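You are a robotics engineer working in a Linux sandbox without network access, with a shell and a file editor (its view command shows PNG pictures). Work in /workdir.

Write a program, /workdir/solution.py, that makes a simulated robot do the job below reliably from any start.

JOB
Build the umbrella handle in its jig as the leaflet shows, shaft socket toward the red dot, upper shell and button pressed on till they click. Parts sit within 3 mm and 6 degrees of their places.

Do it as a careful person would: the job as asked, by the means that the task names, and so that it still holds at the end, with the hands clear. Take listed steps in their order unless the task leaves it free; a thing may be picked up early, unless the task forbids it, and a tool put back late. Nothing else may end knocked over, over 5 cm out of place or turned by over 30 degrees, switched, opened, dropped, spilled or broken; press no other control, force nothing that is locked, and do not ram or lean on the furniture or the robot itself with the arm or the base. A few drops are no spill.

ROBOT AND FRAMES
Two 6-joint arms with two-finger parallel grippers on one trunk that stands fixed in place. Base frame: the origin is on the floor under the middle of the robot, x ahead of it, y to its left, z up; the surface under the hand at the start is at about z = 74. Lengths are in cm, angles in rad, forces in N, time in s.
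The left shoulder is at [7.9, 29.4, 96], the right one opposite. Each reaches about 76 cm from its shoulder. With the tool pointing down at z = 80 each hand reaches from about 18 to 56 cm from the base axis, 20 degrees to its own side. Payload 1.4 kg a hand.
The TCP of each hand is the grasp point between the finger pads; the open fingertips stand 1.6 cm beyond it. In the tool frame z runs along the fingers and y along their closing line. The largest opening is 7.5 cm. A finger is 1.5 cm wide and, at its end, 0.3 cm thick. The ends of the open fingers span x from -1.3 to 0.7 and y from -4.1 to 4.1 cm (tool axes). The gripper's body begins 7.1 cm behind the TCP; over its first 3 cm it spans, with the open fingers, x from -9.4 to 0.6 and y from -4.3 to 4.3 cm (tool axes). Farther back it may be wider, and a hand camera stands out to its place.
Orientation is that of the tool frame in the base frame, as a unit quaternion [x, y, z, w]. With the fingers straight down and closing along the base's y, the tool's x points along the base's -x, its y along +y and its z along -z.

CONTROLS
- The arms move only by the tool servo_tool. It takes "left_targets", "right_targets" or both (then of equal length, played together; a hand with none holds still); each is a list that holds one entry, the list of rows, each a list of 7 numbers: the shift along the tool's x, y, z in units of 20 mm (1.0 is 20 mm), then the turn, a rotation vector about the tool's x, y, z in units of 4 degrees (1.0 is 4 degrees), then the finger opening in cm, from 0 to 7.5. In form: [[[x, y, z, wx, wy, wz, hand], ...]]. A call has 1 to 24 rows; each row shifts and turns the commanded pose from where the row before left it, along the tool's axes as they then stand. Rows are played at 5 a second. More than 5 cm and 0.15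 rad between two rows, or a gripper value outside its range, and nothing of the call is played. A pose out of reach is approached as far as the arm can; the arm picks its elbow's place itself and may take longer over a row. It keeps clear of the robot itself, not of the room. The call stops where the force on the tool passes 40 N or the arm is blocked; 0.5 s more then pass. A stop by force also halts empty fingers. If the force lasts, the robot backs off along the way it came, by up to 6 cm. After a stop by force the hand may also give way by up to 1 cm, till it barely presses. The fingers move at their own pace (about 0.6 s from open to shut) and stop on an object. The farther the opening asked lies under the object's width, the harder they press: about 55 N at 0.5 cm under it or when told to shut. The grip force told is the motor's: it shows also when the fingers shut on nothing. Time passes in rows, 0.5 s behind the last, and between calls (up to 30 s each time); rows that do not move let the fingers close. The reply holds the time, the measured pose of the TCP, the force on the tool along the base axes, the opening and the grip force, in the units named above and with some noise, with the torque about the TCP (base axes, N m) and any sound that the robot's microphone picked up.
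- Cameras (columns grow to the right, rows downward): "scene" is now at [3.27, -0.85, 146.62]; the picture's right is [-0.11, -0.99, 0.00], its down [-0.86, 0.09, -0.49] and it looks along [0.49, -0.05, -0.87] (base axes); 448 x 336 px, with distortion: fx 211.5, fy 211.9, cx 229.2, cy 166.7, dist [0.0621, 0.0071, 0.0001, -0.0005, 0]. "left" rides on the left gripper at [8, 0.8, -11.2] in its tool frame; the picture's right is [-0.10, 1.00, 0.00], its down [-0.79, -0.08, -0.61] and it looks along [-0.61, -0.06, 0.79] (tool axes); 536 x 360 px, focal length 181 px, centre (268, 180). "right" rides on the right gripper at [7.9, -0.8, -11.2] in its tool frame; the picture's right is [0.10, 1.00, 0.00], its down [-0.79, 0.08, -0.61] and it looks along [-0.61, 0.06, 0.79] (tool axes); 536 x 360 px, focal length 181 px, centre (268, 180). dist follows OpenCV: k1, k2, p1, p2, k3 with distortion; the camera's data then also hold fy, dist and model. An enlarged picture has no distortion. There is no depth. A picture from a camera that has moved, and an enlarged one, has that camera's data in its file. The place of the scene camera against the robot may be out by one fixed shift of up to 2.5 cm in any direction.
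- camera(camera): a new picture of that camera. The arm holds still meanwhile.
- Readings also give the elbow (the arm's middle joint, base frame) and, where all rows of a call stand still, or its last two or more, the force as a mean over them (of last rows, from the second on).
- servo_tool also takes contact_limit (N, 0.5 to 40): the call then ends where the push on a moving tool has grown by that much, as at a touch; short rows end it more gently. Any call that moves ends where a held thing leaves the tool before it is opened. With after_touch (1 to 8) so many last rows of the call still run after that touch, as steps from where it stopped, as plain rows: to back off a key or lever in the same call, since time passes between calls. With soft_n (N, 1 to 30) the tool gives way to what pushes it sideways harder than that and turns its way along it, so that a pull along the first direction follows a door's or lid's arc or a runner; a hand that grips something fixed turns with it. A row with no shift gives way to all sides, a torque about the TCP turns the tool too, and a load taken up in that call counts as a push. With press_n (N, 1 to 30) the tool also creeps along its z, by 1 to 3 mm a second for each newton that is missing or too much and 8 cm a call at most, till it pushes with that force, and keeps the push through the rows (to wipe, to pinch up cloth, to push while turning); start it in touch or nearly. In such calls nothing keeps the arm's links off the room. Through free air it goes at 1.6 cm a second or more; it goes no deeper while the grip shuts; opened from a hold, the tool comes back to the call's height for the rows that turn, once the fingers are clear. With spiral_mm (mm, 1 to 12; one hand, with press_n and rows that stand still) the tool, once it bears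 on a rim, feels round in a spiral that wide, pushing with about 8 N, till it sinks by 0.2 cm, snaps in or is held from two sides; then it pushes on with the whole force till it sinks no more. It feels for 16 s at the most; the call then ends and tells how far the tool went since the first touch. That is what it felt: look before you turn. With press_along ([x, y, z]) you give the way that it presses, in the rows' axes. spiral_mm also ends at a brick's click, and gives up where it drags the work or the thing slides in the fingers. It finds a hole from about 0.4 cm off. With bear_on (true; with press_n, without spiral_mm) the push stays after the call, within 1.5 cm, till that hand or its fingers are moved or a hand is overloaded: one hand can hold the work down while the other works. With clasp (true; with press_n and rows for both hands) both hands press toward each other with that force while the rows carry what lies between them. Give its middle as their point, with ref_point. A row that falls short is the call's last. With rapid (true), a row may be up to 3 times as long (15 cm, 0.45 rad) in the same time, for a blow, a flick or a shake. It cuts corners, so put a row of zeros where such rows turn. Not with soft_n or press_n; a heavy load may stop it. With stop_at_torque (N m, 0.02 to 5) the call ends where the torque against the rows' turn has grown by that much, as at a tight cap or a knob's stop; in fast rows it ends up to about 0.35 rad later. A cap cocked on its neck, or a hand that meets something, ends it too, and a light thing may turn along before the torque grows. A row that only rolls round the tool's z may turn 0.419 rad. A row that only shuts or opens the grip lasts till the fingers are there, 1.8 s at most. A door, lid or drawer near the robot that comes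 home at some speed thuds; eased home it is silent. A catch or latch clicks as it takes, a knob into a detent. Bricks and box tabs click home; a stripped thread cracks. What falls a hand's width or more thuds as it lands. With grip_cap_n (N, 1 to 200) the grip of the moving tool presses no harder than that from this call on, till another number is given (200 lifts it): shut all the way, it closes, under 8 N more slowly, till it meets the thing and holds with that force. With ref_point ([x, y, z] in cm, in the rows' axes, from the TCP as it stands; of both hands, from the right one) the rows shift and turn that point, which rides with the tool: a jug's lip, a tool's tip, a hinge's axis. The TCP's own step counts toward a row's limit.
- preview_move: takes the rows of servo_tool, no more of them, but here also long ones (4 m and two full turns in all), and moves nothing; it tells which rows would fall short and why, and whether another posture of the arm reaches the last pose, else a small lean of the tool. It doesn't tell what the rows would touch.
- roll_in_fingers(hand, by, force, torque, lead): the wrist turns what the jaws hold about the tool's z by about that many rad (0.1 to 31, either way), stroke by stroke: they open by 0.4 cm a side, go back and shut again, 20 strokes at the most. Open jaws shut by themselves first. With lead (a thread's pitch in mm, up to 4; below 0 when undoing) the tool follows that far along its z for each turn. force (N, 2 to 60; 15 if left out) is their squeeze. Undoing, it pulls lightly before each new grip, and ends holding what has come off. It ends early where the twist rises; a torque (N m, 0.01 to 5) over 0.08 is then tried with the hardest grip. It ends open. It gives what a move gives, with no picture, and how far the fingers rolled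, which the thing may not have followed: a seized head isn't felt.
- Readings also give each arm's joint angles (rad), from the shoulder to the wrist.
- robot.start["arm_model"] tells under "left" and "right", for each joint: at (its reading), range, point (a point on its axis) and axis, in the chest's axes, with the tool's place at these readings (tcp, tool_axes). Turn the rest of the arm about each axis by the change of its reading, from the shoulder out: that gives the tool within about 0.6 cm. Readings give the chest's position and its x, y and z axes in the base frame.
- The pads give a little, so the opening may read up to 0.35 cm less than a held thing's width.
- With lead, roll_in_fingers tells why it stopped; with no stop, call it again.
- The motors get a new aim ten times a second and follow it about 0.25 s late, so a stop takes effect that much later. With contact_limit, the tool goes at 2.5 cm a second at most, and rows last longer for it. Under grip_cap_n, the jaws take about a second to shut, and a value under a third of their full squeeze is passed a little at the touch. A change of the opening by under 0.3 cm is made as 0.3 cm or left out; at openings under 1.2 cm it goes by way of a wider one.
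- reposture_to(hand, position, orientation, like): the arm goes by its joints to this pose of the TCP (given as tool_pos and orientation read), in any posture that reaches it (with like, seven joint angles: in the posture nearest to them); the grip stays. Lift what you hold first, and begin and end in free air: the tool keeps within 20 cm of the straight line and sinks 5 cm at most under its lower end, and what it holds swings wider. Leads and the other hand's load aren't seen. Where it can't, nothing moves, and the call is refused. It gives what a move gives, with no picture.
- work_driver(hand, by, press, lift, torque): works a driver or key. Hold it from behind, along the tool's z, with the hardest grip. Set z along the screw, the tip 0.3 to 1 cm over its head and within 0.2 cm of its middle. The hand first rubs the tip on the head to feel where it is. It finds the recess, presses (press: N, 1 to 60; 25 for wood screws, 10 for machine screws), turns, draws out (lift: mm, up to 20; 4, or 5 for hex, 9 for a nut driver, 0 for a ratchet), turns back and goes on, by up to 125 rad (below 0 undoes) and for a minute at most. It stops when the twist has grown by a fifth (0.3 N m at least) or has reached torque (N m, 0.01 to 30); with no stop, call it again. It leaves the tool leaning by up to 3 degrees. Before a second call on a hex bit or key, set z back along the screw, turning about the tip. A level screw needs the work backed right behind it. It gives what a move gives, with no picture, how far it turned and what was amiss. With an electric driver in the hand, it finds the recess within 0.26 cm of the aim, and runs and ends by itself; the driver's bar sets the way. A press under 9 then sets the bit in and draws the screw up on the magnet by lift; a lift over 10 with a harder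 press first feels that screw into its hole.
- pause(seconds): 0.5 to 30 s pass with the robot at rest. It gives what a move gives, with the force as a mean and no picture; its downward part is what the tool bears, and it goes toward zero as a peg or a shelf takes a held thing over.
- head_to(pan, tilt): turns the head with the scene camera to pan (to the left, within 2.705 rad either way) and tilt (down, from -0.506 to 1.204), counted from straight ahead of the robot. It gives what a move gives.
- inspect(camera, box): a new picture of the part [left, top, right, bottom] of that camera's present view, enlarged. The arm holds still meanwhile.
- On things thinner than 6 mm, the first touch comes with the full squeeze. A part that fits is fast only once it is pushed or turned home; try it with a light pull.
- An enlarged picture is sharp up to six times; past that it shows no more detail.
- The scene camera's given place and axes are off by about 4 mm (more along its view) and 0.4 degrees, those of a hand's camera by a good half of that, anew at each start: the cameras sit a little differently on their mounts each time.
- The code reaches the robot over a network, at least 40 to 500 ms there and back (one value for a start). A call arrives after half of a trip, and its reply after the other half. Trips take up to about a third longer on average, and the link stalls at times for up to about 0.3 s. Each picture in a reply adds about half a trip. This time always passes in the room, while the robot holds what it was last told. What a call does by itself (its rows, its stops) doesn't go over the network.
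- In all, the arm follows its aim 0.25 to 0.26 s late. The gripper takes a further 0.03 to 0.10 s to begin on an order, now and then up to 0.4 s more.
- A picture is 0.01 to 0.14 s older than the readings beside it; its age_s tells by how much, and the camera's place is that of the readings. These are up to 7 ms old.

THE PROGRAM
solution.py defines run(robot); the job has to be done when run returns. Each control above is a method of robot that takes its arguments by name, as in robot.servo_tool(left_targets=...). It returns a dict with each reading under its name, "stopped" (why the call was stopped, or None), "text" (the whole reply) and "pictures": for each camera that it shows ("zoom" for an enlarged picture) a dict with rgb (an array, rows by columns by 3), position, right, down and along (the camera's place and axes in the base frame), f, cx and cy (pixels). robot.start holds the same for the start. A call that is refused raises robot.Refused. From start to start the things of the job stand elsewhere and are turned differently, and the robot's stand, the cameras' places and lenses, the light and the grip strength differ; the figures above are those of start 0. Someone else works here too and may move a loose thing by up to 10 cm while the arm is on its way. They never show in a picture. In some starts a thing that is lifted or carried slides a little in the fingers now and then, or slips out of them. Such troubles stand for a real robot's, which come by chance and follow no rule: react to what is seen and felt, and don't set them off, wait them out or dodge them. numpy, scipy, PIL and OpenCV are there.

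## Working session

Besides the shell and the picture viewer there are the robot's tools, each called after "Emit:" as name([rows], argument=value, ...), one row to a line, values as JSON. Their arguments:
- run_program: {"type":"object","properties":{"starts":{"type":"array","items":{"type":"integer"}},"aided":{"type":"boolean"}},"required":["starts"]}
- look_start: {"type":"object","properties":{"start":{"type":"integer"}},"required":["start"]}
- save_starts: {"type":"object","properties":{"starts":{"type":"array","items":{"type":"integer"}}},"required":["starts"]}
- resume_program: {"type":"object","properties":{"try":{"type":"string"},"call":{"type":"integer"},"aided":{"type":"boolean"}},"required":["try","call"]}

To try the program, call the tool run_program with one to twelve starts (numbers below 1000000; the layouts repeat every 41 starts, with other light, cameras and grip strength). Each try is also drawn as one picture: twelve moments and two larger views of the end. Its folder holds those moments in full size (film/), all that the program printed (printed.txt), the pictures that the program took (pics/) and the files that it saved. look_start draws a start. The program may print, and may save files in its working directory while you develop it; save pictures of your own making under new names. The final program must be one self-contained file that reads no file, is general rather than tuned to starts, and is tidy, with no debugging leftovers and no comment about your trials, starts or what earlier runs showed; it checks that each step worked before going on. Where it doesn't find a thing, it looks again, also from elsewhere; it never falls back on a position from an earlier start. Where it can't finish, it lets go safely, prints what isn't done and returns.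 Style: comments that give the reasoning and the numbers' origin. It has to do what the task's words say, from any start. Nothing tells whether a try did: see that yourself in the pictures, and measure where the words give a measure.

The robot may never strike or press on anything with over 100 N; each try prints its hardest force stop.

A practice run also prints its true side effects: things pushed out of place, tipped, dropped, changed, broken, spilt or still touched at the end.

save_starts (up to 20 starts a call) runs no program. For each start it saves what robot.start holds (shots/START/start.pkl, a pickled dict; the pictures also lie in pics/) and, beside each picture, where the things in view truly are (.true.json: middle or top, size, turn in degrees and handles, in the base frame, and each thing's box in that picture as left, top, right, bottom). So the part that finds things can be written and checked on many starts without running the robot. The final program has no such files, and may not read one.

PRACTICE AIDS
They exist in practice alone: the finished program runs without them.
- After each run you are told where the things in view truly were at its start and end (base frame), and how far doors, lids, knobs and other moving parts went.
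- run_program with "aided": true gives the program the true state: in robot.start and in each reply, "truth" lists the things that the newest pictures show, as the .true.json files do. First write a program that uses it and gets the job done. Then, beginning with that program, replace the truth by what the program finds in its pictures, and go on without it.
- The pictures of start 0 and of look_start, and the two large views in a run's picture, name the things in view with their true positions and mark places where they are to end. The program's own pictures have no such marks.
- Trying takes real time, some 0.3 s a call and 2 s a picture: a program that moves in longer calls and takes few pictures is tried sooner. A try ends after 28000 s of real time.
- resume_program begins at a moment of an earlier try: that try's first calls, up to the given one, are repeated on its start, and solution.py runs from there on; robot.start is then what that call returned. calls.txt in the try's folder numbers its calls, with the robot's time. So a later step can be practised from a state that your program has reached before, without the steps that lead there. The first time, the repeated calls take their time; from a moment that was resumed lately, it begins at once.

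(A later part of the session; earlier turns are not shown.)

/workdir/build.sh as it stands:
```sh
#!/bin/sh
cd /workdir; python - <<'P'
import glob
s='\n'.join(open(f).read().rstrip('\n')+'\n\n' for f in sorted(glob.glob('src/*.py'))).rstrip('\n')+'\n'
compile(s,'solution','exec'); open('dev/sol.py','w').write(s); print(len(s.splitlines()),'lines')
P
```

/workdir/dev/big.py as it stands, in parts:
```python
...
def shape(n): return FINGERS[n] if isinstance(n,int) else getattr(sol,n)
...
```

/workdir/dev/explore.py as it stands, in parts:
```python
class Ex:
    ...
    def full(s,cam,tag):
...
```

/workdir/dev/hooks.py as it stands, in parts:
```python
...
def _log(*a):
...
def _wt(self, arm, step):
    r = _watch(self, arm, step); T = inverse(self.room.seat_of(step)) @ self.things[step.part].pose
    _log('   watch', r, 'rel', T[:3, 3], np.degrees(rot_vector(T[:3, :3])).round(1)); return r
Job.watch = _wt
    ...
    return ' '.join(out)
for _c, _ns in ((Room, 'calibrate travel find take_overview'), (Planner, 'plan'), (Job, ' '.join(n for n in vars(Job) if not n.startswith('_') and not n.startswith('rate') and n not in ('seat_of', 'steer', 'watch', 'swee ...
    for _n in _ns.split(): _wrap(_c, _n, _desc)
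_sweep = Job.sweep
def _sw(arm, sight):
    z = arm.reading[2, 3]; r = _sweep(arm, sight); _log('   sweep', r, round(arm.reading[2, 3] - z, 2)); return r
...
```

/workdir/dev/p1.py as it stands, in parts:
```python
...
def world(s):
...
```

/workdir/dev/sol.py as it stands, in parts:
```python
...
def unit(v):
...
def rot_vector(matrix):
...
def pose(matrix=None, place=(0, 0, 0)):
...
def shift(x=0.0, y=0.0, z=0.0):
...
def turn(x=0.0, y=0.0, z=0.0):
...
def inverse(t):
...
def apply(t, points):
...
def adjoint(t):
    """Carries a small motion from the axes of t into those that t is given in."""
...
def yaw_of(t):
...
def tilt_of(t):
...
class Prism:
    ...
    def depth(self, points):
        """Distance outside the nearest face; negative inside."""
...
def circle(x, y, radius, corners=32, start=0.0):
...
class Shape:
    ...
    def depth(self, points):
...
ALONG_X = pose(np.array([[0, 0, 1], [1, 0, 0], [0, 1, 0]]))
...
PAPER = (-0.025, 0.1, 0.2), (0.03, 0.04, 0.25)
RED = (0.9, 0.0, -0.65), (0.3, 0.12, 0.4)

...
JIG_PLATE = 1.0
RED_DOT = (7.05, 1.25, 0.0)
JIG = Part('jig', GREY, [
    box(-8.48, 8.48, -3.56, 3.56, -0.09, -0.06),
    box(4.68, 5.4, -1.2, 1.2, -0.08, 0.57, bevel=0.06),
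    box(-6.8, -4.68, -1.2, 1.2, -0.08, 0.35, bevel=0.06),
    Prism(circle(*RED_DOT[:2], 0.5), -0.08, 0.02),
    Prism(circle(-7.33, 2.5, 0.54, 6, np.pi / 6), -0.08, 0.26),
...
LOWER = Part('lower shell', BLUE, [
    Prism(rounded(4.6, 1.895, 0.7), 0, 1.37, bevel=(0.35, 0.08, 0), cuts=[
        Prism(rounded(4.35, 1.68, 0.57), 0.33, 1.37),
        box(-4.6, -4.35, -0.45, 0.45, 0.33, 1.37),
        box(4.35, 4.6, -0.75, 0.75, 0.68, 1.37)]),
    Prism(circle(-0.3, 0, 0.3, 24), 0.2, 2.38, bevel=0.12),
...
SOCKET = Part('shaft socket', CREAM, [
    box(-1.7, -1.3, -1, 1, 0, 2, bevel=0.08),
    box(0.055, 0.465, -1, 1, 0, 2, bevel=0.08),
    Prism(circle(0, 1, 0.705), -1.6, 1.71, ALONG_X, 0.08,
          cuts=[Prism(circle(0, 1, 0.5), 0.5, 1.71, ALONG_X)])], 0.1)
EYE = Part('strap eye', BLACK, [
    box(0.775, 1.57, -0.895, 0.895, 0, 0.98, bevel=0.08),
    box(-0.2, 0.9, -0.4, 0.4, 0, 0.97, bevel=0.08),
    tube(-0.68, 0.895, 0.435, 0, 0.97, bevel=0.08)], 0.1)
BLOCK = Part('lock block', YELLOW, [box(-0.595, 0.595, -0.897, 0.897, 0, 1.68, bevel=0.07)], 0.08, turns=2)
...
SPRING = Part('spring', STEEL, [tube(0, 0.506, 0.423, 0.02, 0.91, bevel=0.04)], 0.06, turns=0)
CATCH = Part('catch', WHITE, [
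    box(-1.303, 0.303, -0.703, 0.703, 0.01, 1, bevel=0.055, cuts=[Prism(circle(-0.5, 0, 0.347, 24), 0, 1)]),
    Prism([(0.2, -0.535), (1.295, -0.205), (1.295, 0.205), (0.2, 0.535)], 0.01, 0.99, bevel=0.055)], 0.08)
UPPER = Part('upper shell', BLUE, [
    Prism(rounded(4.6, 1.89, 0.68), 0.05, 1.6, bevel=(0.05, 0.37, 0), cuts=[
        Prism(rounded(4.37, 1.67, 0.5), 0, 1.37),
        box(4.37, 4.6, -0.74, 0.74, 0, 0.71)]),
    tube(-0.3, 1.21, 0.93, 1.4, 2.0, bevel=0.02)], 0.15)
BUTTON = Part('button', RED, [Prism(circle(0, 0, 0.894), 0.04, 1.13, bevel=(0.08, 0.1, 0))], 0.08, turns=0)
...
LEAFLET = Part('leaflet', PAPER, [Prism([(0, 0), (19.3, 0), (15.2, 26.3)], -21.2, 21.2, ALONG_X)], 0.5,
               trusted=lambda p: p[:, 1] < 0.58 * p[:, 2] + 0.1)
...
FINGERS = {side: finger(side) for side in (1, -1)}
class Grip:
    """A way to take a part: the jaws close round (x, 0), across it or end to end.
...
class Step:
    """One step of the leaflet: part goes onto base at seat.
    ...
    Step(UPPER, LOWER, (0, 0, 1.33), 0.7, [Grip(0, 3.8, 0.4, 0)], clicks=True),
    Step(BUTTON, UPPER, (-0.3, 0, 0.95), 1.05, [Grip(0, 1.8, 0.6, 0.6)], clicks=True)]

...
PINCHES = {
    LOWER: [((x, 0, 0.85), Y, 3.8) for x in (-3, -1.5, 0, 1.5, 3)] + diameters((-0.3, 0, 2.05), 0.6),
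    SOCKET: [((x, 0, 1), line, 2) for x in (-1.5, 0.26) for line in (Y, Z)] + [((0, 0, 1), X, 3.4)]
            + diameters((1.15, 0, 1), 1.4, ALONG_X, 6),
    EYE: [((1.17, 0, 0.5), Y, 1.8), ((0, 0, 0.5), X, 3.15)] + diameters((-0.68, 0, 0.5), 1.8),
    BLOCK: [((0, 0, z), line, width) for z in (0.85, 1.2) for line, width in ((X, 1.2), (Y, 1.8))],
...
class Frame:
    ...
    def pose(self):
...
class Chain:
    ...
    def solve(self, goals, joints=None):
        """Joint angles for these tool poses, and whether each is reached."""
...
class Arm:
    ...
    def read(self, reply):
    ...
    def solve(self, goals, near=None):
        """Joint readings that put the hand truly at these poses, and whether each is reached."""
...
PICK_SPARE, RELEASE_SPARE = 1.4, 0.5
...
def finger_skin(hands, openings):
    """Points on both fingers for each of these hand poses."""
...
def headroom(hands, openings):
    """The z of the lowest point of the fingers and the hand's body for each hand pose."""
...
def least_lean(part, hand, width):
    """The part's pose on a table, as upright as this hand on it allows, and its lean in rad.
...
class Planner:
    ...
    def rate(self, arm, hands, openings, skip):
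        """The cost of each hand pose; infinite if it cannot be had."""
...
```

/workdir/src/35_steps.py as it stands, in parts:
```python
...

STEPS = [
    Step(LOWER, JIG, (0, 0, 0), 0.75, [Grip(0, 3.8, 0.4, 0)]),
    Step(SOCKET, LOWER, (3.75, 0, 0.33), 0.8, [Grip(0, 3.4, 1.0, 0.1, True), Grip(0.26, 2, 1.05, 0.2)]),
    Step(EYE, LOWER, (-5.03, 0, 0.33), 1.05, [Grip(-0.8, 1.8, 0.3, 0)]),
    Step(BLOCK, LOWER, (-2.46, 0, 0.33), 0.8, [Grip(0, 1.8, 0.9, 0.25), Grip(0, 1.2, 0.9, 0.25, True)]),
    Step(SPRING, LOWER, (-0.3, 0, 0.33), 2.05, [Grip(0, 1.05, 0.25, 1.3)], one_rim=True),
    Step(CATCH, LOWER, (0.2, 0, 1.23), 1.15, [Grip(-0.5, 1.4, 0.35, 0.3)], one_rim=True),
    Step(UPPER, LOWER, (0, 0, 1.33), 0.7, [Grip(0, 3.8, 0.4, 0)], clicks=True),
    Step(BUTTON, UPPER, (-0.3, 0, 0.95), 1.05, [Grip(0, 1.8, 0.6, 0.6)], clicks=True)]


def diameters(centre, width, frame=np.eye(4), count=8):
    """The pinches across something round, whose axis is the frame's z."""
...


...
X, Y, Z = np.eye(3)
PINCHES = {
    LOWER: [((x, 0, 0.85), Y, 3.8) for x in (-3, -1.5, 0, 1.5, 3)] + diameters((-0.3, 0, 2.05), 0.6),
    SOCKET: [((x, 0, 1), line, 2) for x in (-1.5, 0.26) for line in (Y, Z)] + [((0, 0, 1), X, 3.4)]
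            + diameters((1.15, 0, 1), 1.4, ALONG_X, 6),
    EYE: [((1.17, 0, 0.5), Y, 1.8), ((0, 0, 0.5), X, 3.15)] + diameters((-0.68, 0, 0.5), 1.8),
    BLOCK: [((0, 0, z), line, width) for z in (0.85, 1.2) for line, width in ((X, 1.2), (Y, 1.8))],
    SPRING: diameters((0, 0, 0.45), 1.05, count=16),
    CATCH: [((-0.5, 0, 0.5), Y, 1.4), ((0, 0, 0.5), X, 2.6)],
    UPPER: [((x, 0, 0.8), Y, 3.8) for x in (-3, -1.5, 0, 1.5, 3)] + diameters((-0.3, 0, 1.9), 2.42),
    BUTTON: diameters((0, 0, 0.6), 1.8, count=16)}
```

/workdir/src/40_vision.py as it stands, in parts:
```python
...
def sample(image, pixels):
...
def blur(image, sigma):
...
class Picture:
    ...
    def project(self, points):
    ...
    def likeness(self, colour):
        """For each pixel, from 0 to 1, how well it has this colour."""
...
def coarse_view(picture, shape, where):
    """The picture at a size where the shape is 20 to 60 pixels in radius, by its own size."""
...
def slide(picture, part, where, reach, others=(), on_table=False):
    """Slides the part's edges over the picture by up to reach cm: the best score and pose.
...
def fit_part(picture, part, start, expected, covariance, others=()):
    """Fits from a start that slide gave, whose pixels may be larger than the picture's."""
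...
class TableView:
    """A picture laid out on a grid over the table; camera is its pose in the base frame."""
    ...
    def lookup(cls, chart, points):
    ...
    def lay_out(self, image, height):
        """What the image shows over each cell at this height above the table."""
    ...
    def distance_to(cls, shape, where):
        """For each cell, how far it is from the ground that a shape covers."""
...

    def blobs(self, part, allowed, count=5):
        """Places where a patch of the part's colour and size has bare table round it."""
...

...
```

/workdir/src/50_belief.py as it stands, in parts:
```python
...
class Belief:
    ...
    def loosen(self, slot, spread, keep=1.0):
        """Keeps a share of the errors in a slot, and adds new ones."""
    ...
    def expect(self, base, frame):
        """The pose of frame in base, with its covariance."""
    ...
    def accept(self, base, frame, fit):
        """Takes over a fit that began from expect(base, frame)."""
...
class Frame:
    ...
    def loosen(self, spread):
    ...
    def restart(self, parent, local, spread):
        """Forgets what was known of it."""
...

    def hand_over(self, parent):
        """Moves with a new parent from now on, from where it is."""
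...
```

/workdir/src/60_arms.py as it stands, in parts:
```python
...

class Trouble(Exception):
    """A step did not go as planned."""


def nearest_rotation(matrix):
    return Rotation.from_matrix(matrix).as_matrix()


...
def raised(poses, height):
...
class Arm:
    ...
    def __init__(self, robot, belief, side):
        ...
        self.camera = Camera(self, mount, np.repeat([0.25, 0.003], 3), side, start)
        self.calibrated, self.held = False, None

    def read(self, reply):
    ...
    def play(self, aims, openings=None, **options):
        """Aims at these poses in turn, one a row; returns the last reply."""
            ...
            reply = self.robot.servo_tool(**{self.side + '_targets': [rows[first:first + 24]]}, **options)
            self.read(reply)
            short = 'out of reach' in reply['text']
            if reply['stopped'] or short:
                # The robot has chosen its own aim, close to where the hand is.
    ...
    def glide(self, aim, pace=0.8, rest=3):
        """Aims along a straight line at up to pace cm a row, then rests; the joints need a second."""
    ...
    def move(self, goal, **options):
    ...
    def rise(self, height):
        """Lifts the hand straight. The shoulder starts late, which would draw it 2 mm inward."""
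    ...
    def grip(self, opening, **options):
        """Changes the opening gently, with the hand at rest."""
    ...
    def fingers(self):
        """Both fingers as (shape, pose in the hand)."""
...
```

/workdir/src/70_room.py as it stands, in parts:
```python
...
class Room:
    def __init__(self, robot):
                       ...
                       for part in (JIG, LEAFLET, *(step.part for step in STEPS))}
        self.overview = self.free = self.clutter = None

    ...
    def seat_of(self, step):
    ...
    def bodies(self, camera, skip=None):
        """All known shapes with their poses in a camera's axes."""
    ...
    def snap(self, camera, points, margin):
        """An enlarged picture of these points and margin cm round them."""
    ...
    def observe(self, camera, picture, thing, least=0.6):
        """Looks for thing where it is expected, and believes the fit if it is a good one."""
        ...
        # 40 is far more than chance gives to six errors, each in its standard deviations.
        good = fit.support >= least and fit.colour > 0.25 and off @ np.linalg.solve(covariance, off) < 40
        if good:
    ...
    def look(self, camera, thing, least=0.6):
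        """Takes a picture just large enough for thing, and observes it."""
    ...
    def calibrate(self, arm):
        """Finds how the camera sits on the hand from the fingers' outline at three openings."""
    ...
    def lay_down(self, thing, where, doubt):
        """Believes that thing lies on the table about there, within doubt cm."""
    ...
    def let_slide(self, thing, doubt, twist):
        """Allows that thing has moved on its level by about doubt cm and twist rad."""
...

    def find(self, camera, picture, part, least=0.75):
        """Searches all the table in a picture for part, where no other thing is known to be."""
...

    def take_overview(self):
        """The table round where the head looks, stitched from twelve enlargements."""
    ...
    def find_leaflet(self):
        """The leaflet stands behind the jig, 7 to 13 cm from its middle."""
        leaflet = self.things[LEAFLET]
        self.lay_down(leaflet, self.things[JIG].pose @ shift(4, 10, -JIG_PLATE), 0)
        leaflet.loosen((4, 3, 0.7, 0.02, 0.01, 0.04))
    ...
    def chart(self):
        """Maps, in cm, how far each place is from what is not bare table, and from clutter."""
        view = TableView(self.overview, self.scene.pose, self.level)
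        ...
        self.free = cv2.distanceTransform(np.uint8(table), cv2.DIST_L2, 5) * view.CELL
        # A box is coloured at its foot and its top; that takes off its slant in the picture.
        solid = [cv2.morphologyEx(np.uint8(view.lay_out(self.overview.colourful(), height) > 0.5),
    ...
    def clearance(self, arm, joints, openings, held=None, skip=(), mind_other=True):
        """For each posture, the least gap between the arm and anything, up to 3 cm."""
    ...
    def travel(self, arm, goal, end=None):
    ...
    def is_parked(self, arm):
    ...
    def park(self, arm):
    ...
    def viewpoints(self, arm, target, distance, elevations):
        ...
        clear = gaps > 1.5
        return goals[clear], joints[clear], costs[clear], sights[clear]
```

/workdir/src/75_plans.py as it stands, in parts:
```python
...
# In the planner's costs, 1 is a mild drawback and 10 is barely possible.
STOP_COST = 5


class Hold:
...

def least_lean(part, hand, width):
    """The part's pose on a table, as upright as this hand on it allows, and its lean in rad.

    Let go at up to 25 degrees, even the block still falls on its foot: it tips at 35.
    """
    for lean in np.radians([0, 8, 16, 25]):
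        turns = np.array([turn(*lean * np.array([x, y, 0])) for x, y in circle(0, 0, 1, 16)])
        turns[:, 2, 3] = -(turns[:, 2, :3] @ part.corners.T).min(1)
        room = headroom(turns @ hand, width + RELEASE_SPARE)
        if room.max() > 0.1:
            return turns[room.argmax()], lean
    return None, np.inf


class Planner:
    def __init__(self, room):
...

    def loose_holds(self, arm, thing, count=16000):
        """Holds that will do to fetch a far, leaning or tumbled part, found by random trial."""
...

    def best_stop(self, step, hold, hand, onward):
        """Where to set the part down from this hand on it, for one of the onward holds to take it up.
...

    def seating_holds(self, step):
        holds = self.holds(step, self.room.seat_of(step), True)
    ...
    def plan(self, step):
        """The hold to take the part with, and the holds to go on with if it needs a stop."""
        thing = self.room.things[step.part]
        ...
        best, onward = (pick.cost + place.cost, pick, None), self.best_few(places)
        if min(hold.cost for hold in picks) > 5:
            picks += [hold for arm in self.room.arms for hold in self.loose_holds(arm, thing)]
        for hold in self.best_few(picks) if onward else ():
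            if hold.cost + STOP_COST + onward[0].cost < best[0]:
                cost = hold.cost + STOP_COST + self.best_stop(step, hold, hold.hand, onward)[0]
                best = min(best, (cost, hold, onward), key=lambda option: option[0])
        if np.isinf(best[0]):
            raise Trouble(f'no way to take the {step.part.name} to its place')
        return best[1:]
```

View /workdir/tmp/a.png

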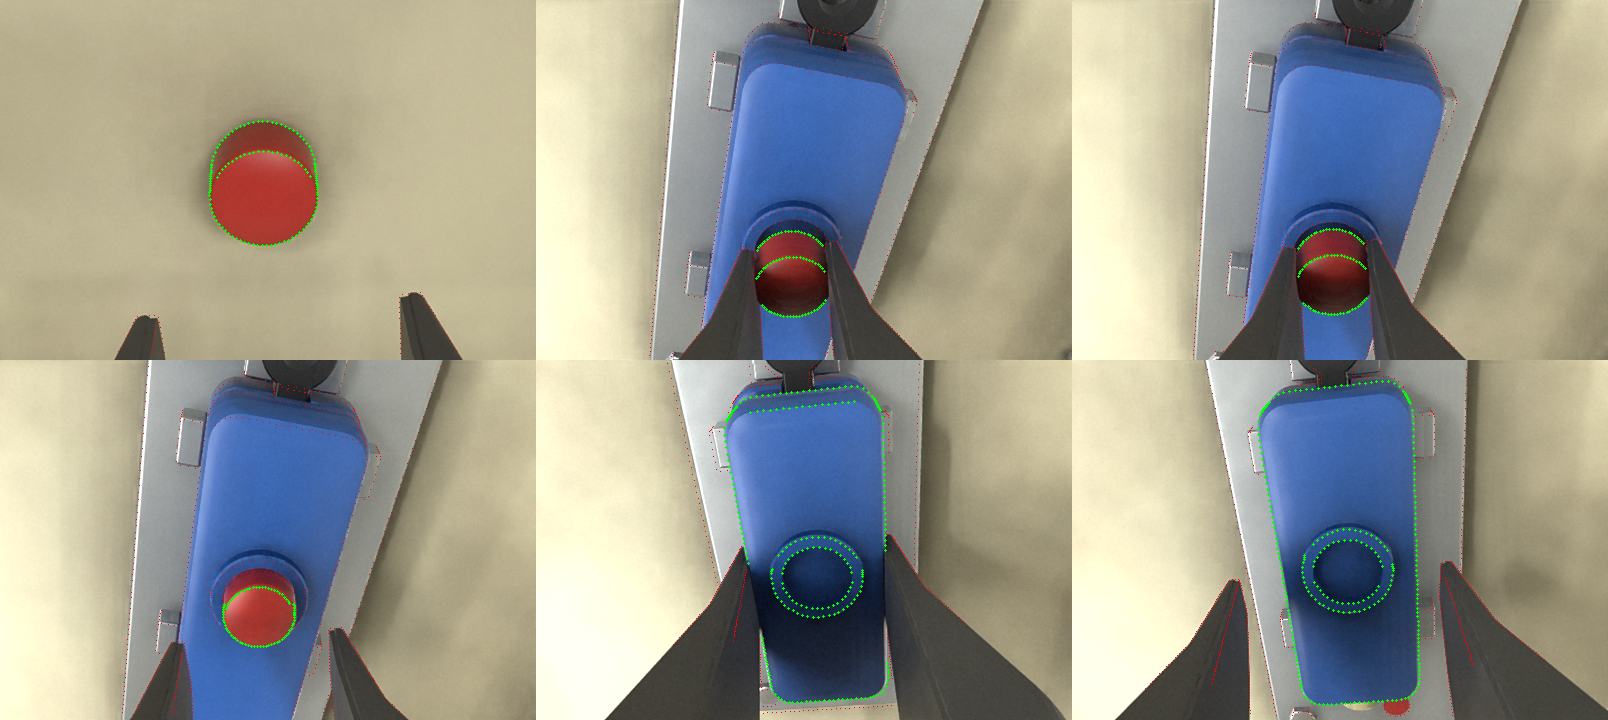

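```bash
cd /workdir; python - <<'E'
def sub(f,a,b):
    s=open(f).read(); assert s.count(a)==1,(f,a,s.count(a)); open(f,'w').write(s.replace(a,b))
sub('src/30_parts.py','RED = (0.9, 0.0, -0.65), (0.3, 0.12, 0.4)','RED = (0.85, 0.08, -0.8), (0.25, 0.2, 0.5)')
sub('src/35_steps.py','Step(BUTTON, UPPER, (-0.3, 0, 0.95), 1.05, [Grip(0, 1.8, 0.6, 0.6)], clicks=True)','Step(BUTTON, UPPER, (-0.3, 0, 1.58), 0.42, [Grip(0, 1.8, 0.6, 0.1)], clicks=True)')
E
./build.sh; cd dev; cat > p4.py <<'E'
from p1 import *
import sol
def dbg(self,arm,thing,count=16000):
        part, chance = thing.part, self.chance
        picks = chance.integers(len(PINCHES[part]), size=count)
        centres, lines, widths = (np.array(column)[picks] for column in zip(*PINCHES[part]))
        bearing = np.arctan2(*(thing.pose[:2, 3] - arm.chain.foot)[::-1])
        bearing = bearing + chance.normal(size=count) * chance.choice([0.25, 1.5], count)
        lean = 1.15 * chance.random(count) ** 0.7
        along = np.c_[np.sin(lean) * np.cos(bearing), np.sin(lean) * np.sin(bearing), -np.cos(lean)]
        along = along @ thing.pose[:3, :3]
        closing = (lines + chance.normal(0, 0.1, (count, 3))) * chance.choice([1, -1], (count, 1))
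        across = unit(np.cross(closing, along))
        closing = np.cross(along, across)
        askew = np.arccos(np.abs(np.sum(closing * lines, 1)).clip(0, 1))
        pad_x, pad_z = chance.uniform(-0.5, 0.4, count), chance.uniform(0.8, 1.4, count)
        margin = np.min([0.6 - pad_x, 1.6 - pad_z, 0.7 * (pad_x - pad_z + 2.06)], 0)
        hands = np.tile(np.eye(4), (count, 1, 1))
        hands[:, :3] = np.stack([across, closing, along, centres - pad_x[:, None] * across - pad_z[:, None] * along], 2)
        good = np.flatnonzero((askew < 0.5) & (margin > 0.19)); n=[len(good)]
        good = good[headroom(thing.pose @ hands[good], widths[good] + PICK_SPARE) > self.room.level + 0.12]; n.append(len(good))
        j,r=arm.solve(thing.pose@hands[good]); n.append(r.sum())
        c=self.rate(arm, thing.pose @ hands[good], widths[good] + PICK_SPARE, [thing]); good=good[np.isfinite(c)]; n.append(len(good))
        a=b=l=0
        for i in good[:200]:
            coming = finger_skin(hands[i] @ np.array([shift(z=-back) for back in (0, 0.7, 1.5, 3)]), widths[i] + PICK_SPARE)
            shut = finger_skin(hands[i][None], widths[i] + 0.2 + 2 * askew[i])
            A=part.depth(coming.reshape(-1, 3)).min() > 0.15; B=part.depth(shut[0]).min() > 0; a+=A; b+=B
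            l+=A and B and np.isfinite(least_lean(part, hands[i], widths[i])[1])
        return [int(x) for x in n+[a,b,l]]
for s,p in ((5,BLOCK),(9,UPPER),(17,BLOCK),(17,CATCH),(22,UPPER),(25,BUTTON),(28,EYE),(32,UPPER),(34,EYE),(37,SOCKET),(39,UPPER)):
    job=world(s); th=job.things[p]
    arm=min(job.arms,key=lambda a:np.linalg.norm(th.pose[:2,3]-a.chain.foot)); d=th.pose[:2,3]-arm.chain.foot
    print(s,p.name,th.pose[:2,3],arm.side,'d',np.linalg.norm(d).round(1),'relyaw',round(np.degrees(yaw_of(th.pose)-np.arctan2(d[1],d[0]))),'leaflet',job.things[LEAFLET].pose[:2,3].round(),dbg(job.planner,arm,th))
E
python p4.py
```

```text
1935 lines
5 lock block [64.5  0.9] left d 65.4 relyaw 55 leaflet [61. 13.] [9753, 3133, 99, 88, 88, 88, 88]
9 upper shell [ 63.2 -12.3] right d 59.9 relyaw 92 leaflet [64.  8.] [8911, 4934, 1091, 956, 0, 0, 0]
17 lock block [70.1  4.8] left d 68.9 relyaw -132 leaflet [56. 27.] [9660, 3102, 11, 7, 7, 7, 7]
17 catch [54.999  0.296] left d 57.3 relyaw -74 leaflet [56. 27.] [10140, 118, 3, 3, 3, 3, 3]
22 upper shell [60.9 -5.7] right d 60.0 relyaw -122 leaflet [59. 22.] [9267, 4953, 1027, 979, 1, 0, 0]
25 button [68.4  1.8] left d 68.5 relyaw 186 leaflet [51. 25.] [9933, 355, 0, 0, 0, 0, 0]
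28 strap eye [ 61.699 -16.998] right d 57.2 relyaw 92 leaflet [58.  8.] [9937, 108, 1, 0, 0, 0, 0]
32 upper shell [68.3 -7.5] right d 66.2 relyaw -83 leaflet [62. 18.] [8954, 4983, 354, 243, 0, 0, 0]
34 strap eye [64.801 -2.098] right d 65.1 relyaw 48 leaflet [65. 15.] [9846, 109, 0, 0, 0, 0, 0]
37 shaft socket [74.796 -8.398] right d 72.1 relyaw -47 leaflet [68. 17.] [6014, 1015, 0, 0, 0, 0, 0]
39 upper shell [69.9  2.2] left d 69.7 relyaw 123 leaflet [62. 20.] [9473, 5048, 51, 49, 0, 0, 0]
```

```bash
cd /workdir; python - <<'E'
s=open('src/75_plans.py').read()
a=s.index('    def loose_holds'); b=s.index('    def best_stop')
s=s[:a]+'''    def loose_holds(self, arm, thing, count=20000):
        """Holds that will do to fetch a far, leaning or tumbled part, found by random trial."""
        part, chance = thing.part, self.chance
        picks = chance.integers(len(PINCHES[part]), size=count)
        centres, lines, widths = (np.array(column)[picks] for column in zip(*PINCHES[part]))
        closing = unit(lines + chance.normal(size=(count, 3)) * chance.choice([0.02, 0.25], (count, 1)))
        askew = np.arccos(np.sum(closing * lines, 1).clip(0, 1))
        closing *= chance.choice([1, -1], (count, 1))
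        level = unit(np.cross(closing, -thing.pose[2, :3]))
        pitch = chance.uniform(-0.45, 1.05, (count, 1))
        along = np.cos(pitch) * np.cross(level, closing) - np.sin(pitch) * level
        across = np.cross(closing, along)
        # The spot of the pad that meets the pinch, and how far that is from the pad's rim.
        pad_x, pad_z = chance.uniform(-0.4, 0.5, count), 1.5 - 0.7 * chance.random(count) ** 1.5
        margin = np.min([0.6 - pad_x, 1.6 - pad_z, 0.7 * (pad_x - pad_z + 2.06)], 0)
        hands = np.tile(np.eye(4), (count, 1, 1))
        hands[:, :3] = np.stack([across, closing, along,
                                 centres - pad_x[:, None] * across - pad_z[:, None] * along], 2)
        costs = 1 + 12 * askew + 12 * np.maximum(0, 0.5 - margin)
        good = np.flatnonzero(askew < 0.5)
        good = good[headroom(thing.pose @ hands[good], widths[good] + PICK_SPARE) > self.room.level + 0.12]
        # The open fingers must pass the part, and the pinch be the first that they close on.
        for back, spare in ((0, 0.1 + 2 * askew), *((back, PICK_SPARE) for back in (0, 0.7, 1.5, 3))):
            skin = finger_skin(hands[good] @ shift(z=-back), (widths + spare)[good])
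            good = good[part.depth(skin.reshape(-1, 3)).reshape(skin.shape[:2]).min(1) > 0.03]
        if not len(good):
            return []
        costs[good] += self.rate(arm, thing.pose @ hands[good], widths[good] + PICK_SPARE, [thing])
        return [Hold(costs[i] + 6 * least_lean(part, hands[i], widths[i])[1], arm, hands[i],
                     centres[i], widths[i], -along[i]) for i in good[np.argsort(costs[good])[:300]]]

'''+s[b:]
open('src/75_plans.py','w').write(s)
s=open('src/35_steps.py').read()
a=s.index('PINCHES = {')
s=s[:a]+'''PINCHES = {
    LOWER: [((x, 0, 0.85), Y, 3.8) for x in (-3, -1.5, 0, 1.5, 3)] + diameters((-0.3, 0, 2.15), 0.6),
    SOCKET: [((x, 0, 1), line, 2) for x in (-1.5, 0.26) for line in (Y, Z)] + [((0, 0, 1), X, 3.4)]
            + diameters((1.2, 0, 1), 1.4, ALONG_X, 6),
    EYE: [((1.17, 0, 0.7), Y, 1.8), ((0, 0, 0.7), X, 3.15)] + diameters((-0.68, 0, 0.7), 1.8),
    BLOCK: [((0, 0, z), line, width) for z in (0.85, 1.2) for line, width in ((X, 1.2), (Y, 1.8))],
    SPRING: diameters((0, 0, 0.6), 1.05, count=16),
    CATCH: [((-0.5, 0, 0.7), Y, 1.4), ((0, 0, 0.7), X, 2.6)],
    UPPER: [((x, 0, 0.8), Y, 3.8) for x in (-3, -1.5, 0, 1.5, 3)] + diameters((-0.3, 0, 1.95), 2.42),
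    BUTTON: diameters((0, 0, 0.75), 1.8, count=16)}
'''
open('src/35_steps.py','w').write(s)
E
./build.sh; cd dev; python p3.py
```

```text
1930 lines
5 lock block 265 cost 2.6 left w1.2 c[0.  0.  1.2] lean 48 bank -1 pad [-0.053  0.     0.959] elbow 0.69 8.4
9 upper shell 47 cost 5.1 right w2.42 c[-0.3   0.    1.95] lean 44 bank -0 pad [0.429 0.    1.377] elbow 1.35 17.2
17 lock block 5 cost 9.7 left w1.2 c[0.  0.  1.2] lean 51 bank 19 pad [0.377 0.    1.039] elbow 0.72 7.7
17 catch 600 cost 3.2 right w2.6 c[0.  0.  0.7] lean 37 bank -0 pad [0.225 0.    1.275] elbow 0.99 10.3
22 upper shell 75 cost 4.5 right w3.8 c[3.  0.  0.8] lean 22 bank 0 pad [-0.332  0.     0.989] elbow 0.58 18.1
25 button 2 cost 9.5 left w1.8 c[0.   0.   0.75] lean 49 bank 0 pad [0.237 0.    1.12 ] elbow 0.53 8.7
28 strap eye 160 cost 3.3 right w3.15 c[0.  0.  0.7] lean 26 bank 1 pad [0.25  0.    1.259] elbow 0.97 9.0
32 upper shell 8 cost 5.7 right w2.42 c[-0.3   0.    1.95] lean 53 bank -1 pad [ 0.477 -0.     1.382] elbow 1.05 18.5
34 strap eye 35 cost 4.2 right w1.8 c[-0.68  0.    0.7 ] lean 47 bank 1 pad [0.331 0.    1.24 ] elbow 0.9 10.3
37 shaft socket none
39 upper shell 1 cost 9.8 left w2.42 c[-0.3   0.    1.95] lean 55 bank -0 pad [ 0.428 -0.     1.35 ] elbow 0.71 17.4
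```

```bash
cd /workdir; cp -r src bak/src_3; python - <<'E'
def sub(f,a,b):
    s=open(f).read(); assert s.count(a)==1,(f,a,s.count(a)); open(f,'w').write(s.replace(a,b))
def between(f,a,b,new):
    s=open(f).read(); i=s.index(a); j=s.index(b,i) if b else len(s); open(f,'w').write(s[:i]+new+s[j:])

# ---- steps
between('src/35_steps.py','STEPS = [','def diameters','''STEPS = [
    Step(LOWER, JIG, (0, 0, 0), 0.75, [Grip(0, 3.8, 0.4, 0)]),
    Step(SOCKET, LOWER, (3.75, 0, 0.38), 0.75, [Grip(0, 3.4, 1.0, 0.05, True), Grip(0.26, 2, 1.05, 0.15)]),
    Step(EYE, LOWER, (-5.03, 0, 0.38), 1.0, [Grip(-0.8, 1.8, 0.3, 0)]),
    Step(BLOCK, LOWER, (-2.46, 0, 0.38), 0.75, [Grip(0, 1.8, 0.9, 0.2), Grip(0, 1.2, 0.9, 0.2, True)]),
    Step(SPRING, LOWER, (-0.3, 0, 0.38), 2.0, [Grip(0, 1.05, 0.25, 1.25)], one_rim=True),
    Step(CATCH, LOWER, (0.2, 0, 1.28), 1.1, [Grip(-0.5, 1.4, 0.35, 0.25)], one_rim=True),
    Step(UPPER, LOWER, (0, 0, 1.33), 0.7, [Grip(0, 3.8, 0.4, 0)], clicks=True),
    Step(BUTTON, UPPER, (-0.3, 0, 1.58), 0.42, [Grip(0, 1.8, 0.6, 0.1)], clicks=True)]


''')
open('src/35_steps.py','a').write('''

def resting(part, x=0.0, y=0.0):
    """The part rolled about x or y by so many quarter turns, lying with its middle over the origin."""
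    rolled = turn(x * np.pi / 2, y * np.pi / 2)
    return shift(*-apply(rolled, part.middle)[:2], -apply(rolled, part.corners)[:, 2].min()) @ rolled


# How else than upright a part may come to rest after a fall, as far as it looks different then.
TUMBLED = {part: [resting(part, *turns) for turns in ways] for part, ways in {
    LOWER: [(1, 0)], SOCKET: [(0, -1)], EYE: [(1, 0)], BLOCK: [(0, 1), (1, 0)], SPRING: [(1, 0)],
    CATCH: [(1, 0)], UPPER: [(1, 0), (2, 0)], BUTTON: [(1, 0)], JIG: []}.items()}
# These are the same upside down.
REVERSIBLE = (SOCKET, EYE, BLOCK, SPRING, CATCH)
''')

# ---- arms
sub('src/60_arms.py',"        self.calibrated, self.held = False, None\n","        self.calibrated, self.held, self.hold, self.snaps = False, None, None, 0\n")
sub('src/60_arms.py',"            self.read(reply)\n","            self.read(reply)\n            self.snaps += 'snap' in reply['text']\n")

# ---- vision
between('src/40_vision.py','    def blobs(self',None,'''    def blobs(self, part, allowed, on_table, count=5):
        """Places where a patch has the part's colour and size, and on the table has bare top round it."""
        like = self.lay_out(self.picture.likeness(part.colour), part.high[2] * 0.6)
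        size = part.radius / self.CELL
        merit = (blur(like, 0.4 * size) - blur(like, size)) * allowed
        if on_table:
            merit *= blur(self.bare, size + 4)
        places = []
        while len(places) < count and merit.max() > 0.005:
            places.append(self.GRID[np.unravel_index(merit.argmax(), merit.shape)])
            merit[np.linalg.norm(self.GRID - places[-1], axis=2) < 0.7 * part.radius + 0.5] = 0
        return places

    def search(self, part, rests, allowed, others=(), on_table=True):
        """The best match of the part in one of its resting poses: score, pose and which rest."""
        back = inverse(self.camera)
        places, best = self.blobs(part, allowed, on_table), (0.0, None, None)
        for rest in rests:
            tries = []
            turns = part.turns if rest[2, 2] > 0.9 else 1
            # Turned in steps that move the rim by about 4 pixels of the coarse view.
            count = int(28 * part.radius ** 0.5 / turns) if turns else 1
            for place, yaw in itertools.product(places, np.arange(count) * 2 * np.pi / count / max(turns, 1)):
                guess = back @ shift(*place, self.level) @ turn(z=yaw) @ rest
                small = coarse_view(self.picture, part, guess)
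                tries.append(slide(small, part, guess, 0.4 + 0.3 * part.radius, others, on_table))
            for _, where in sorted(tries, key=lambda entry: -entry[0])[:4]:
                # The camera's distance from it may be out by 3 %; on the table it lies flat.
                sight = np.r_[unit(inverse(where)[:3, 3]), 0, 0, 0] * 0.03 * where[2, 3]
                upright = np.r_[0, 0, 0, (self.camera @ where)[2, :3]] * 0.2
                covariance = (np.diag(np.repeat([0.3, 0.02 if on_table else 0.25], 3)) ** 2
                              + np.outer(sight, sight) + np.outer(upright, upright))
                fit = fit_part(self.picture, part, where, where, covariance, others)
                small = coarse_view(self.picture, part, where)
                score = slide(small, part, fit.pose, 0.05, others, on_table)[0] * fit.support
                if score > best[0]:
                    best = score, self.camera @ fit.pose, rest
        return best
''')

# ---- room
between('src/70_room.py','    def find(self','    def take_overview','''    def find(self, camera, picture, part, fallen=False):
        """Searches all the table in a picture for part, where no other thing is known to be."""
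        thing = self.things[part]
        view = TableView(picture, camera.pose, self.level)
        rests = [shift(z=JIG_PLATE if part is JIG else 0)] + TUMBLED[part] * fallen
        allowed = np.ones(view.bare.shape) if self.inland is None else 1.0 * (self.inland > -2)
        for other in self.things.values():
            if other.seen and other is not thing:
                allowed *= view.distance_to(other.part, other.pose) > 0.3
        others = [body for body in self.bodies(camera, thing) if body[0] in FINGERS.values()]
        score, where, rest = view.search(part, rests, allowed, others * (camera is not self.scene))
        if score < 0.75:
            return False
        # Its distance is better told by the table that it lies on than by its size.
        middle, eye = apply(where, part.middle), view.camera[:3, 3]
        height = view.level + apply(rest, part.middle)[2]
        middle = eye + (middle - eye) * (height - eye[2]) / (middle[2] - eye[2])
        level = turn(z=yaw_of(where @ inverse(rest))) @ rest
        self.lay_down(thing, shift(*(middle - level[:3, :3] @ part.middle)) @ pose(level[:3, :3]), 3.0)
        if part is JIG:
            thing.loosen((0, 0, 0.1, 0, 0, 0))
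        expected, covariance = self.belief.expect(camera, thing)
        self.belief.accept(camera, thing, fit_part(picture, part, inverse(view.camera) @ where,
                                                   expected, covariance))
        return True

    def find_on_jig(self, camera, picture, part):
        """Searches for a part that has fallen onto the jig or the shell, where it may lean any way."""
        thing, jig = self.things[part], self.things[JIG]
        allowed = TableView.distance_to(JIG, jig.pose) < 1
        rests, others = [np.eye(4)] + TUMBLED[part], self.bodies(camera, thing)
        score, where, _ = max((TableView(picture, camera.pose, jig.pose[2, 3] + height)
                               .search(part, rests, allowed, others, False) for height in (0, 0.9, 1.8)),
                              key=lambda found: found[0])
        if score < 0.55:
            return False
        thing.restart(jig, inverse(jig.pose) @ where, np.repeat([0.4, 0.1], 3))
        thing.seen = self.observe(camera, picture, thing, 0.7)
        return thing.seen

    def find_red_dot(self):
        """Makes sure that the jig's +x is the end with the red dot; its outline is much the same both ways."""
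        jig, ways = self.things[JIG], (np.eye(4), turn(z=np.pi))
        spots = [apply(inverse(self.scene.pose) @ jig.pose @ way, [RED_DOT]) for way in ways]
        reds = [sample(self.overview.likeness(RED), self.overview.project(spot))[0] for spot in spots]
        jig.turn_over(ways[np.argmax(reds)])
        return max(reds) > 0.3

''')
sub('src/50_belief.py','''    def hand_over(self''','''    def turn_over(self, change):
        """Takes other axes on the same body."""
        self.local = self.local @ change
        carry = np.eye(len(self.belief.covariance))
        carry[self.slot, self.slot] = adjoint(inverse(change))
        self.belief.covariance = carry @ self.belief.covariance @ carry.T

    def hand_over(self''')
sub('src/70_room.py',"self.overview = self.free = self.clutter = None","self.overview = self.free = self.inland = self.clutter = None")
sub('src/70_room.py','''        leaflet = self.things[LEAFLET]
        self.lay_down(leaflet, self.things[JIG].pose @ shift(4, 10, -JIG_PLATE), 0)''','''        leaflet, jig = self.things[LEAFLET], self.things[JIG].pose
        self.lay_down(leaflet, jig @ turn(z=np.pi * (jig[0, 1] < 0)) @ shift(4, 10, -JIG_PLATE), 0)''')
sub('src/70_room.py','''        """Maps, in cm, how far each place is from what is not bare table, and from clutter."""''',
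'''        """Maps, in cm, how far each place is from what is not bare table, from its edge and from clutter."""''')
sub('src/70_room.py','''        # A box is coloured''','''        top = cv2.fillConvexPoly(np.uint8(table), cv2.convexHull(cv2.findNonZero(np.uint8(table))), 1)
        self.inland = (cv2.distanceTransform(top, cv2.DIST_L2, 5)
                       - cv2.distanceTransform(1 - top, cv2.DIST_L2, 5)) * view.CELL
        # A box is coloured''')
sub('src/70_room.py','''        return goals[clear], joints[clear], costs[clear], sights[clear]
''','''        return goals[clear], joints[clear], costs[clear], sights[clear]

    def go_and_see(self, arms, target, distance, elevations, used):
        """Takes one of these arms' cameras to a view of target unlike those used, which it adds to.

        Returns the arm, or None if none can.
        """
        options = []
        for arm in arms:
            for goal, joints, cost, sight in zip(*self.viewpoints(arm, target, distance, elevations)):
                cost += sum(2 * np.exp(-np.linalg.norm(joints - old)) + 2 * np.exp(-3 * np.linalg.norm(sight - way))
                            for old, way in used)
                options.append((cost + self.is_parked(arm), arm, goal, joints, sight))
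        if not options:
            return None
        _, arm, goal, joints, sight = min(options, key=lambda option: option[0])
        used.append((joints, sight))
        self.park(self.other(arm))
        self.travel(arm, goal, joints)
        if arm.opening < arm.OPEN:
            arm.grip(arm.OPEN)
        return arm
''')
sub('src/70_room.py',"good = fit.support >= least and fit.colour > 0.25 and","good = fit.support >= least and fit.colour > 0.2 and")

# ---- plans
between('src/75_plans.py',"        good = np.flatnonzero(askew < 0.5)","    def seating_holds",'''        good = np.flatnonzero(askew < 0.5)
        good = good[headroom(thing.pose @ hands[good], widths[good] + PICK_SPARE) > self.room.level + 0.12]
        good = good[arm.solve(thing.pose @ hands[good])[1]][:3000] if len(good) else good
        # The open fingers must pass the part, and the pinch be the first that they close on.
        for back, spare in ((0, 0.1 + 2 * askew), *((back, PICK_SPARE) for back in (0, 0.7, 1.5, 3))):
            skin = finger_skin(hands[good] @ shift(z=-back), (widths + spare)[good])
            good = good[part.depth(skin.reshape(-1, 3)).reshape(skin.shape[:2]).min(1) > 0.03]
        if not len(good):
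            return []
        costs[good] += self.rate(arm, thing.pose @ hands[good], widths[good] + PICK_SPARE, [thing])
        # A tumbled part needs a hand that lets it be set upright.
        good = good[np.argsort(costs[good] + 6 * np.maximum(0, along[good, 2] + 0.6))[:200]]
        return [Hold(costs[i] + 6 * least_lean(part, hands[i], widths[i])[1], arm, hands[i],
                     centres[i], widths[i], -along[i]) for i in good]

    def elbow_room(self, thing, places):
        """How far these places are from the other things, the clutter and the table's edge."""
        room = self.room
        charts = [room.inland, room.clutter] + [TableView.distance_to(other.part, other.pose)
                                                for other in room.things.values() if other.seen and other is not thing]
        return TableView.lookup(np.min(charts, 0), places)

    def best_stop(self, step, hold, hand, onward):
        """Where to set the part down from this hand on it, for one of the onward holds to take it up.

        Returns the cost and the part's pose there, before its lean.
        """
        room, part, thing = self.room, step.part, self.room.things[step.part]
        stance = least_lean(part, hand, hold.width)[0]
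        places = TableView.GRID[::20, ::20].reshape(-1, 2)
        places = places[np.minimum(TableView.lookup(room.free, places) + 0.5,
                                   self.elbow_room(thing, places)) > part.radius + 1.5]
        if not len(places):
            return np.inf, None
        detours = sum(np.linalg.norm(places - each.pose[:2, 3], axis=1) for each in (thing, room.things[JIG]))
        spots = np.array([shift(*places[i], room.level) @ turn(z=yaw) for i in np.argsort(detours)[:60]
                          for yaw in np.radians(np.arange(0, 360, 20))])
        costs = self.rate(hold.arm, spots @ stance @ hand, hold.width + PICK_SPARE, [thing])
        later = np.full(len(spots), NO_WAY)
        for each in onward:
            later = np.minimum(later, each.cost + self.rate(each.arm, spots @ each.hand,
                                                            each.width + PICK_SPARE, [thing]))
        # It can be taken up by any of its like sides.
        later = later.reshape(len(spots) // 18, part.turns or 18, -1)
        costs += np.broadcast_to(later.min(1, keepdims=True), later.shape).ravel()
        costs += 0.02 * np.repeat(np.sort(detours)[:60], 18)
        return costs.min(), spots[costs.argmin()]

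    def drag(self, thing):
        """How to draw a far part nearer under the shut fingertips: arm, hand on its top, and the way."""
        corners = apply(thing.pose, thing.part.corners)
        top = corners[corners[:, 2] > corners[:, 2].max() - 0.1].mean(0)
        arm = min(self.room.arms, key=lambda arm: np.linalg.norm(top[:2] - arm.chain.foot))
        outward = turn(z=np.arctan2(*(top[:2] - arm.chain.foot)[::-1]))
        hands = np.array([outward @ turn(z=yaw) @ turn(y=np.pi - lean) @ turn(z=roll) for yaw, lean, roll in np.radians(
            list(itertools.product((-15, 0, 15), range(20, 66, 3), range(-90, 91, 15))))])
        tips = finger_skin(hands, 0)
        hands[:, :3, 3] = top - tips[np.arange(len(tips)), tips[..., 2].argmin(1)]
        costs = self.rate(arm, hands, 0, [thing])
        ways = [apply(outward @ turn(z=aside), (-length, 0, 0))
                for length in (7, 4) for aside in np.radians([0, 20, -20, 40, -40, 60, -60])]
        for way in ways if np.isfinite(costs.min()) else ():
            track = np.linspace(0, 1, 8)[:, None] * way
            gaps = self.elbow_room(thing, (corners + track[:, None]).reshape(-1, 3)).reshape(8, -1).min(1)
            hand = hands[costs.argmin()]
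            if (gaps.min() >= min(gaps[0], 0.6)
                    and np.isfinite(self.rate(arm, np.array([shift(*at) @ hand for at in track]), 0, [thing])).all()):
                return arm, hand, way
        return None

''')
between('src/75_plans.py',"def least_lean","class Planner",'''def least_lean(part, hand, width):
    """The part's pose on a table, as upright as this hand on it allows, and its lean in rad.

    Let go at up to 25 degrees, even the block still falls on its foot: it tips at 35.
    """
    for lean in np.radians([0, 8, 16, 25, 40, 60, 90, 180]):
        turns = np.array([turn(*lean * np.array([x, y, 0])) for x, y in circle(0, 0, 1, 16)])
        turns[:, 2, 3] = -(turns[:, 2, :3] @ part.corners.T).min(1)
        room = headroom(turns @ hand, width + RELEASE_SPARE)
        if room.max() > 0.1:
            break
    return turns[room.argmax()], lean + 2 * (lean > 0.5)


''')
sub('src/75_plans.py',"STOP_COST = 5\n","STOP_COST, NO_WAY = 5, 50.0\n")
between('src/75_plans.py',"        if min(hold.cost for hold in picks) > 5:",None,'''        if min(hold.cost for hold in picks) > 5:
            picks += [hold for arm in self.room.arms for hold in self.loose_holds(arm, thing)]
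        for hold in self.best_few(picks) if onward else ():
            if hold.cost + STOP_COST + onward[0].cost < best[0]:
                cost = hold.cost + STOP_COST + self.best_stop(step, hold, hold.hand, onward)[0]
                best = min(best, (cost, hold, onward), key=lambda option: option[0])
        return best[1:] if best[0] < NO_WAY else (None, None)
''')
sub('src/75_plans.py','''to go on with if it needs a stop."""''','''to go on with if it needs a stop; or None."""''')
E
cat > src/80_job.py <<'E'
# ----------------------------------------------------------------------------
# The job
# ----------------------------------------------------------------------------

GRIP_FORCE = 40
# Push fits go home under 6 to 30 N; the robot stops a move at 40.
PRESS_FORCE = 32
# Where to aim when a part has come to rest on a rim: along and across the
# camera's line of sight, which is the less certain way, about the play apart.
PECKS = [(0, 0), (0.1, 0), (-0.1, 0), (0.2, 0), (-0.2, 0), (0, 0.1), (0, -0.1)]
# A part sits if it is this near to its seat: cm sideways, cm up, rad. The job allows
# 0.3 cm and 6 degrees; a part that is caught on a rib is 0.7 cm up or leans by over 10.
SITS = np.array([0.25, 0.3, np.radians(5)])
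ATTEMPTS = 10


class Job:
    def __init__(self, robot):
        self.robot, self.room = robot, Room(robot)
        self.arms, self.things = self.room.arms, self.room.things
        self.planner = Planner(self.room)
        self.done = set()

    # ---- Finding the things

    def survey(self):
        room = self.room
        for arm in self.arms:
            room.calibrate(arm)
        for arm in self.arms:
            room.park(arm)
        room.take_overview()
        if not (room.find(room.scene, room.overview, JIG) and room.find_red_dot()):
            raise Trouble('the jig and its red dot are not in sight')
        room.find_leaflet()
        for part in (LOWER, UPPER, BUTTON, EYE, BLOCK, CATCH, SOCKET, SPRING):
            room.find(room.scene, room.overview, part)
        room.chart()
        # Three views of the jig tell the errors of an arm's joints, and the head's.
        for arm in self.arms:
            used = []
            for distance, elevations in ((30, (60, 75)), (25, (55, 70)), (23, (45, 60))):
                if room.go_and_see([arm], self.things[JIG].pose[:3, 3], distance, elevations, used):
                    room.look(arm.camera, self.things[JIG])
        room.chart()

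    def scan(self, part, place, used, reach=10):
        """Searches round a place with a hand's camera."""
        room = self.room
        target = np.r_[place[:2], room.level]
        arm = room.go_and_see(self.arms, target, 24, (45, 60, 75, 88), used)
        if arm is None:
            return False
        picture = room.snap(arm.camera, target + np.c_[circle(0, 0, reach, 8), np.zeros(8)], 1)
        if room.find(arm.camera, picture, part, fallen=True):
            return True
        jig = self.things[JIG]
        if np.linalg.norm(jig.pose[:3, 3] - target) < reach + 2 and room.look(arm.camera, jig):
            return room.find_on_jig(arm.camera, room.snap(arm.camera, apply(jig.pose, JIG.corners), 0.5), part)
        return False

    def search(self, part):
        """Looks where the part last was, then with the head, then all over the table with the hands."""
        room, thing, used = self.room, self.things[part], []
        last = thing.pose[:3, 3] if thing.parent else self.things[JIG].pose[:3, 3]
        if self.scan(part, last, used):
            return
        for arm in self.arms:
            room.park(arm)
        room.take_overview()
        if room.find(room.scene, room.overview, part, fallen=True):
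            return
        grid = TableView.GRID[40::65, ::65].reshape(-1, 2)
        grid = grid[TableView.lookup(room.inland, grid) > -4]
        grid = grid[np.argsort(np.linalg.norm(grid - last[:2], axis=1))]
        for place in (last, self.things[JIG].pose[:3, 3], self.things[JIG].pose[:3, 3], *grid):
            if self.scan(part, place, used):
                return
        raise Lost(f'the {part.name} is nowhere in sight')

    # ---- Checking

    def check_hold(self, arm, picture=None):
        """Measures how the part sits in the fingers; it may have slid since the last look."""
        room, thing = self.room, arm.held
        if arm.gap < arm.hold.width - 0.6:
            raise Trouble(f'the {thing.part.name} has left the fingers')
        for doubt, least in ((0.01 if picture else 0.03, 0.68), (0.15, 0.68), (0.3, 0.6)):
            thing.loosen(np.repeat((doubt, 0.7 * doubt), 3))
            if room.observe(arm.camera, picture, thing, least) if picture else room.look(arm.camera, thing, least):
                return
        raise Trouble(f'the {thing.part.name} does not show in the fingers')

    def watch(self, arm, step):
        """Measures what the step's part goes onto, and the part itself if it is held; returns the picture."""
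        room = self.room
        points = np.vstack([apply(self.things[part].pose, part.corners) for part in (step.part, LOWER)])
        picture = room.snap(arm.camera, points, 0.4)
        # The upper shell hides the lower one, and the jig round it tells as much.
        for part in (JIG, step.base) if step.part is UPPER else (step.base,):
            room.observe(arm.camera, picture, self.things[part], 0.5)
        if arm.held:
            self.check_hold(arm, picture)
        return picture

    def misfit(self, step):
        """How far the part is off its seat, in shares of what is allowed."""
        part, off = step.part, inverse(self.room.seat_of(step)) @ self.things[step.part].pose
        miss = apply(off, part.middle) - part.middle
        angle = tilt_of(off)
        if part.turns:
            angle = np.linalg.norm(rot_vector((off @ repeats_of(part))[:, :3, :3]), axis=1).min()
        return np.max(np.array([np.linalg.norm(miss[:2]), abs(miss[2]), angle]) / SITS)

    def check_seat(self, step, arm):
        """Whether a part that should be in its seat is: seen from where the hand is, then from two more sides."""
        room, thing, used = self.room, self.things[step.part], []
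        seat = step.seat @ min(repeats_of(step.part), key=lambda repeat: np.linalg.norm(
            (room.seat_of(step) @ repeat - thing.pose)[:3, :3]))
        found = False
        for view in range(3):
            if view or arm is None:
                arm = room.go_and_see(self.arms, room.seat_of(step)[:3, 3], 19, (55, 70, 85), used) or arm
            if arm is None:
                break
            room.look(arm.camera, self.things[JIG])
            picture = self.watch(arm, step)
            for spread in ((0.08, 0.08, 0.15, 0.04, 0.04, 0.04), (0.25, 0.25, 0.45, 0.2, 0.2, 0.2)):
                if found:
                    thing.loosen(np.multiply(spread, 0.4))
                else:
                    thing.restart(self.things[step.base], seat, spread)
                if room.observe(arm.camera, picture, thing, 0.68):
                    found = True
                    break
            if found and self.misfit(step) < 1:
                return True
        thing.seen = found
        return False

    # ---- Taking and letting go

    def pick(self, thing, hold):
        room, arm, name = self.room, hold.arm, thing.part.name

        def goal(back=0.0):
            return thing.pose @ shift(*back * hold.back) @ hold.hand

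        room.park(room.other(arm))
        room.travel(arm, goal(4.0))
        arm.grip(hold.width + PICK_SPARE)
        room.let_slide(thing, 0.2, 0.05)
        for back in (2.0, 0.2):
            thing.seen = room.look(arm.camera, thing, 0.65)
            if not thing.seen:
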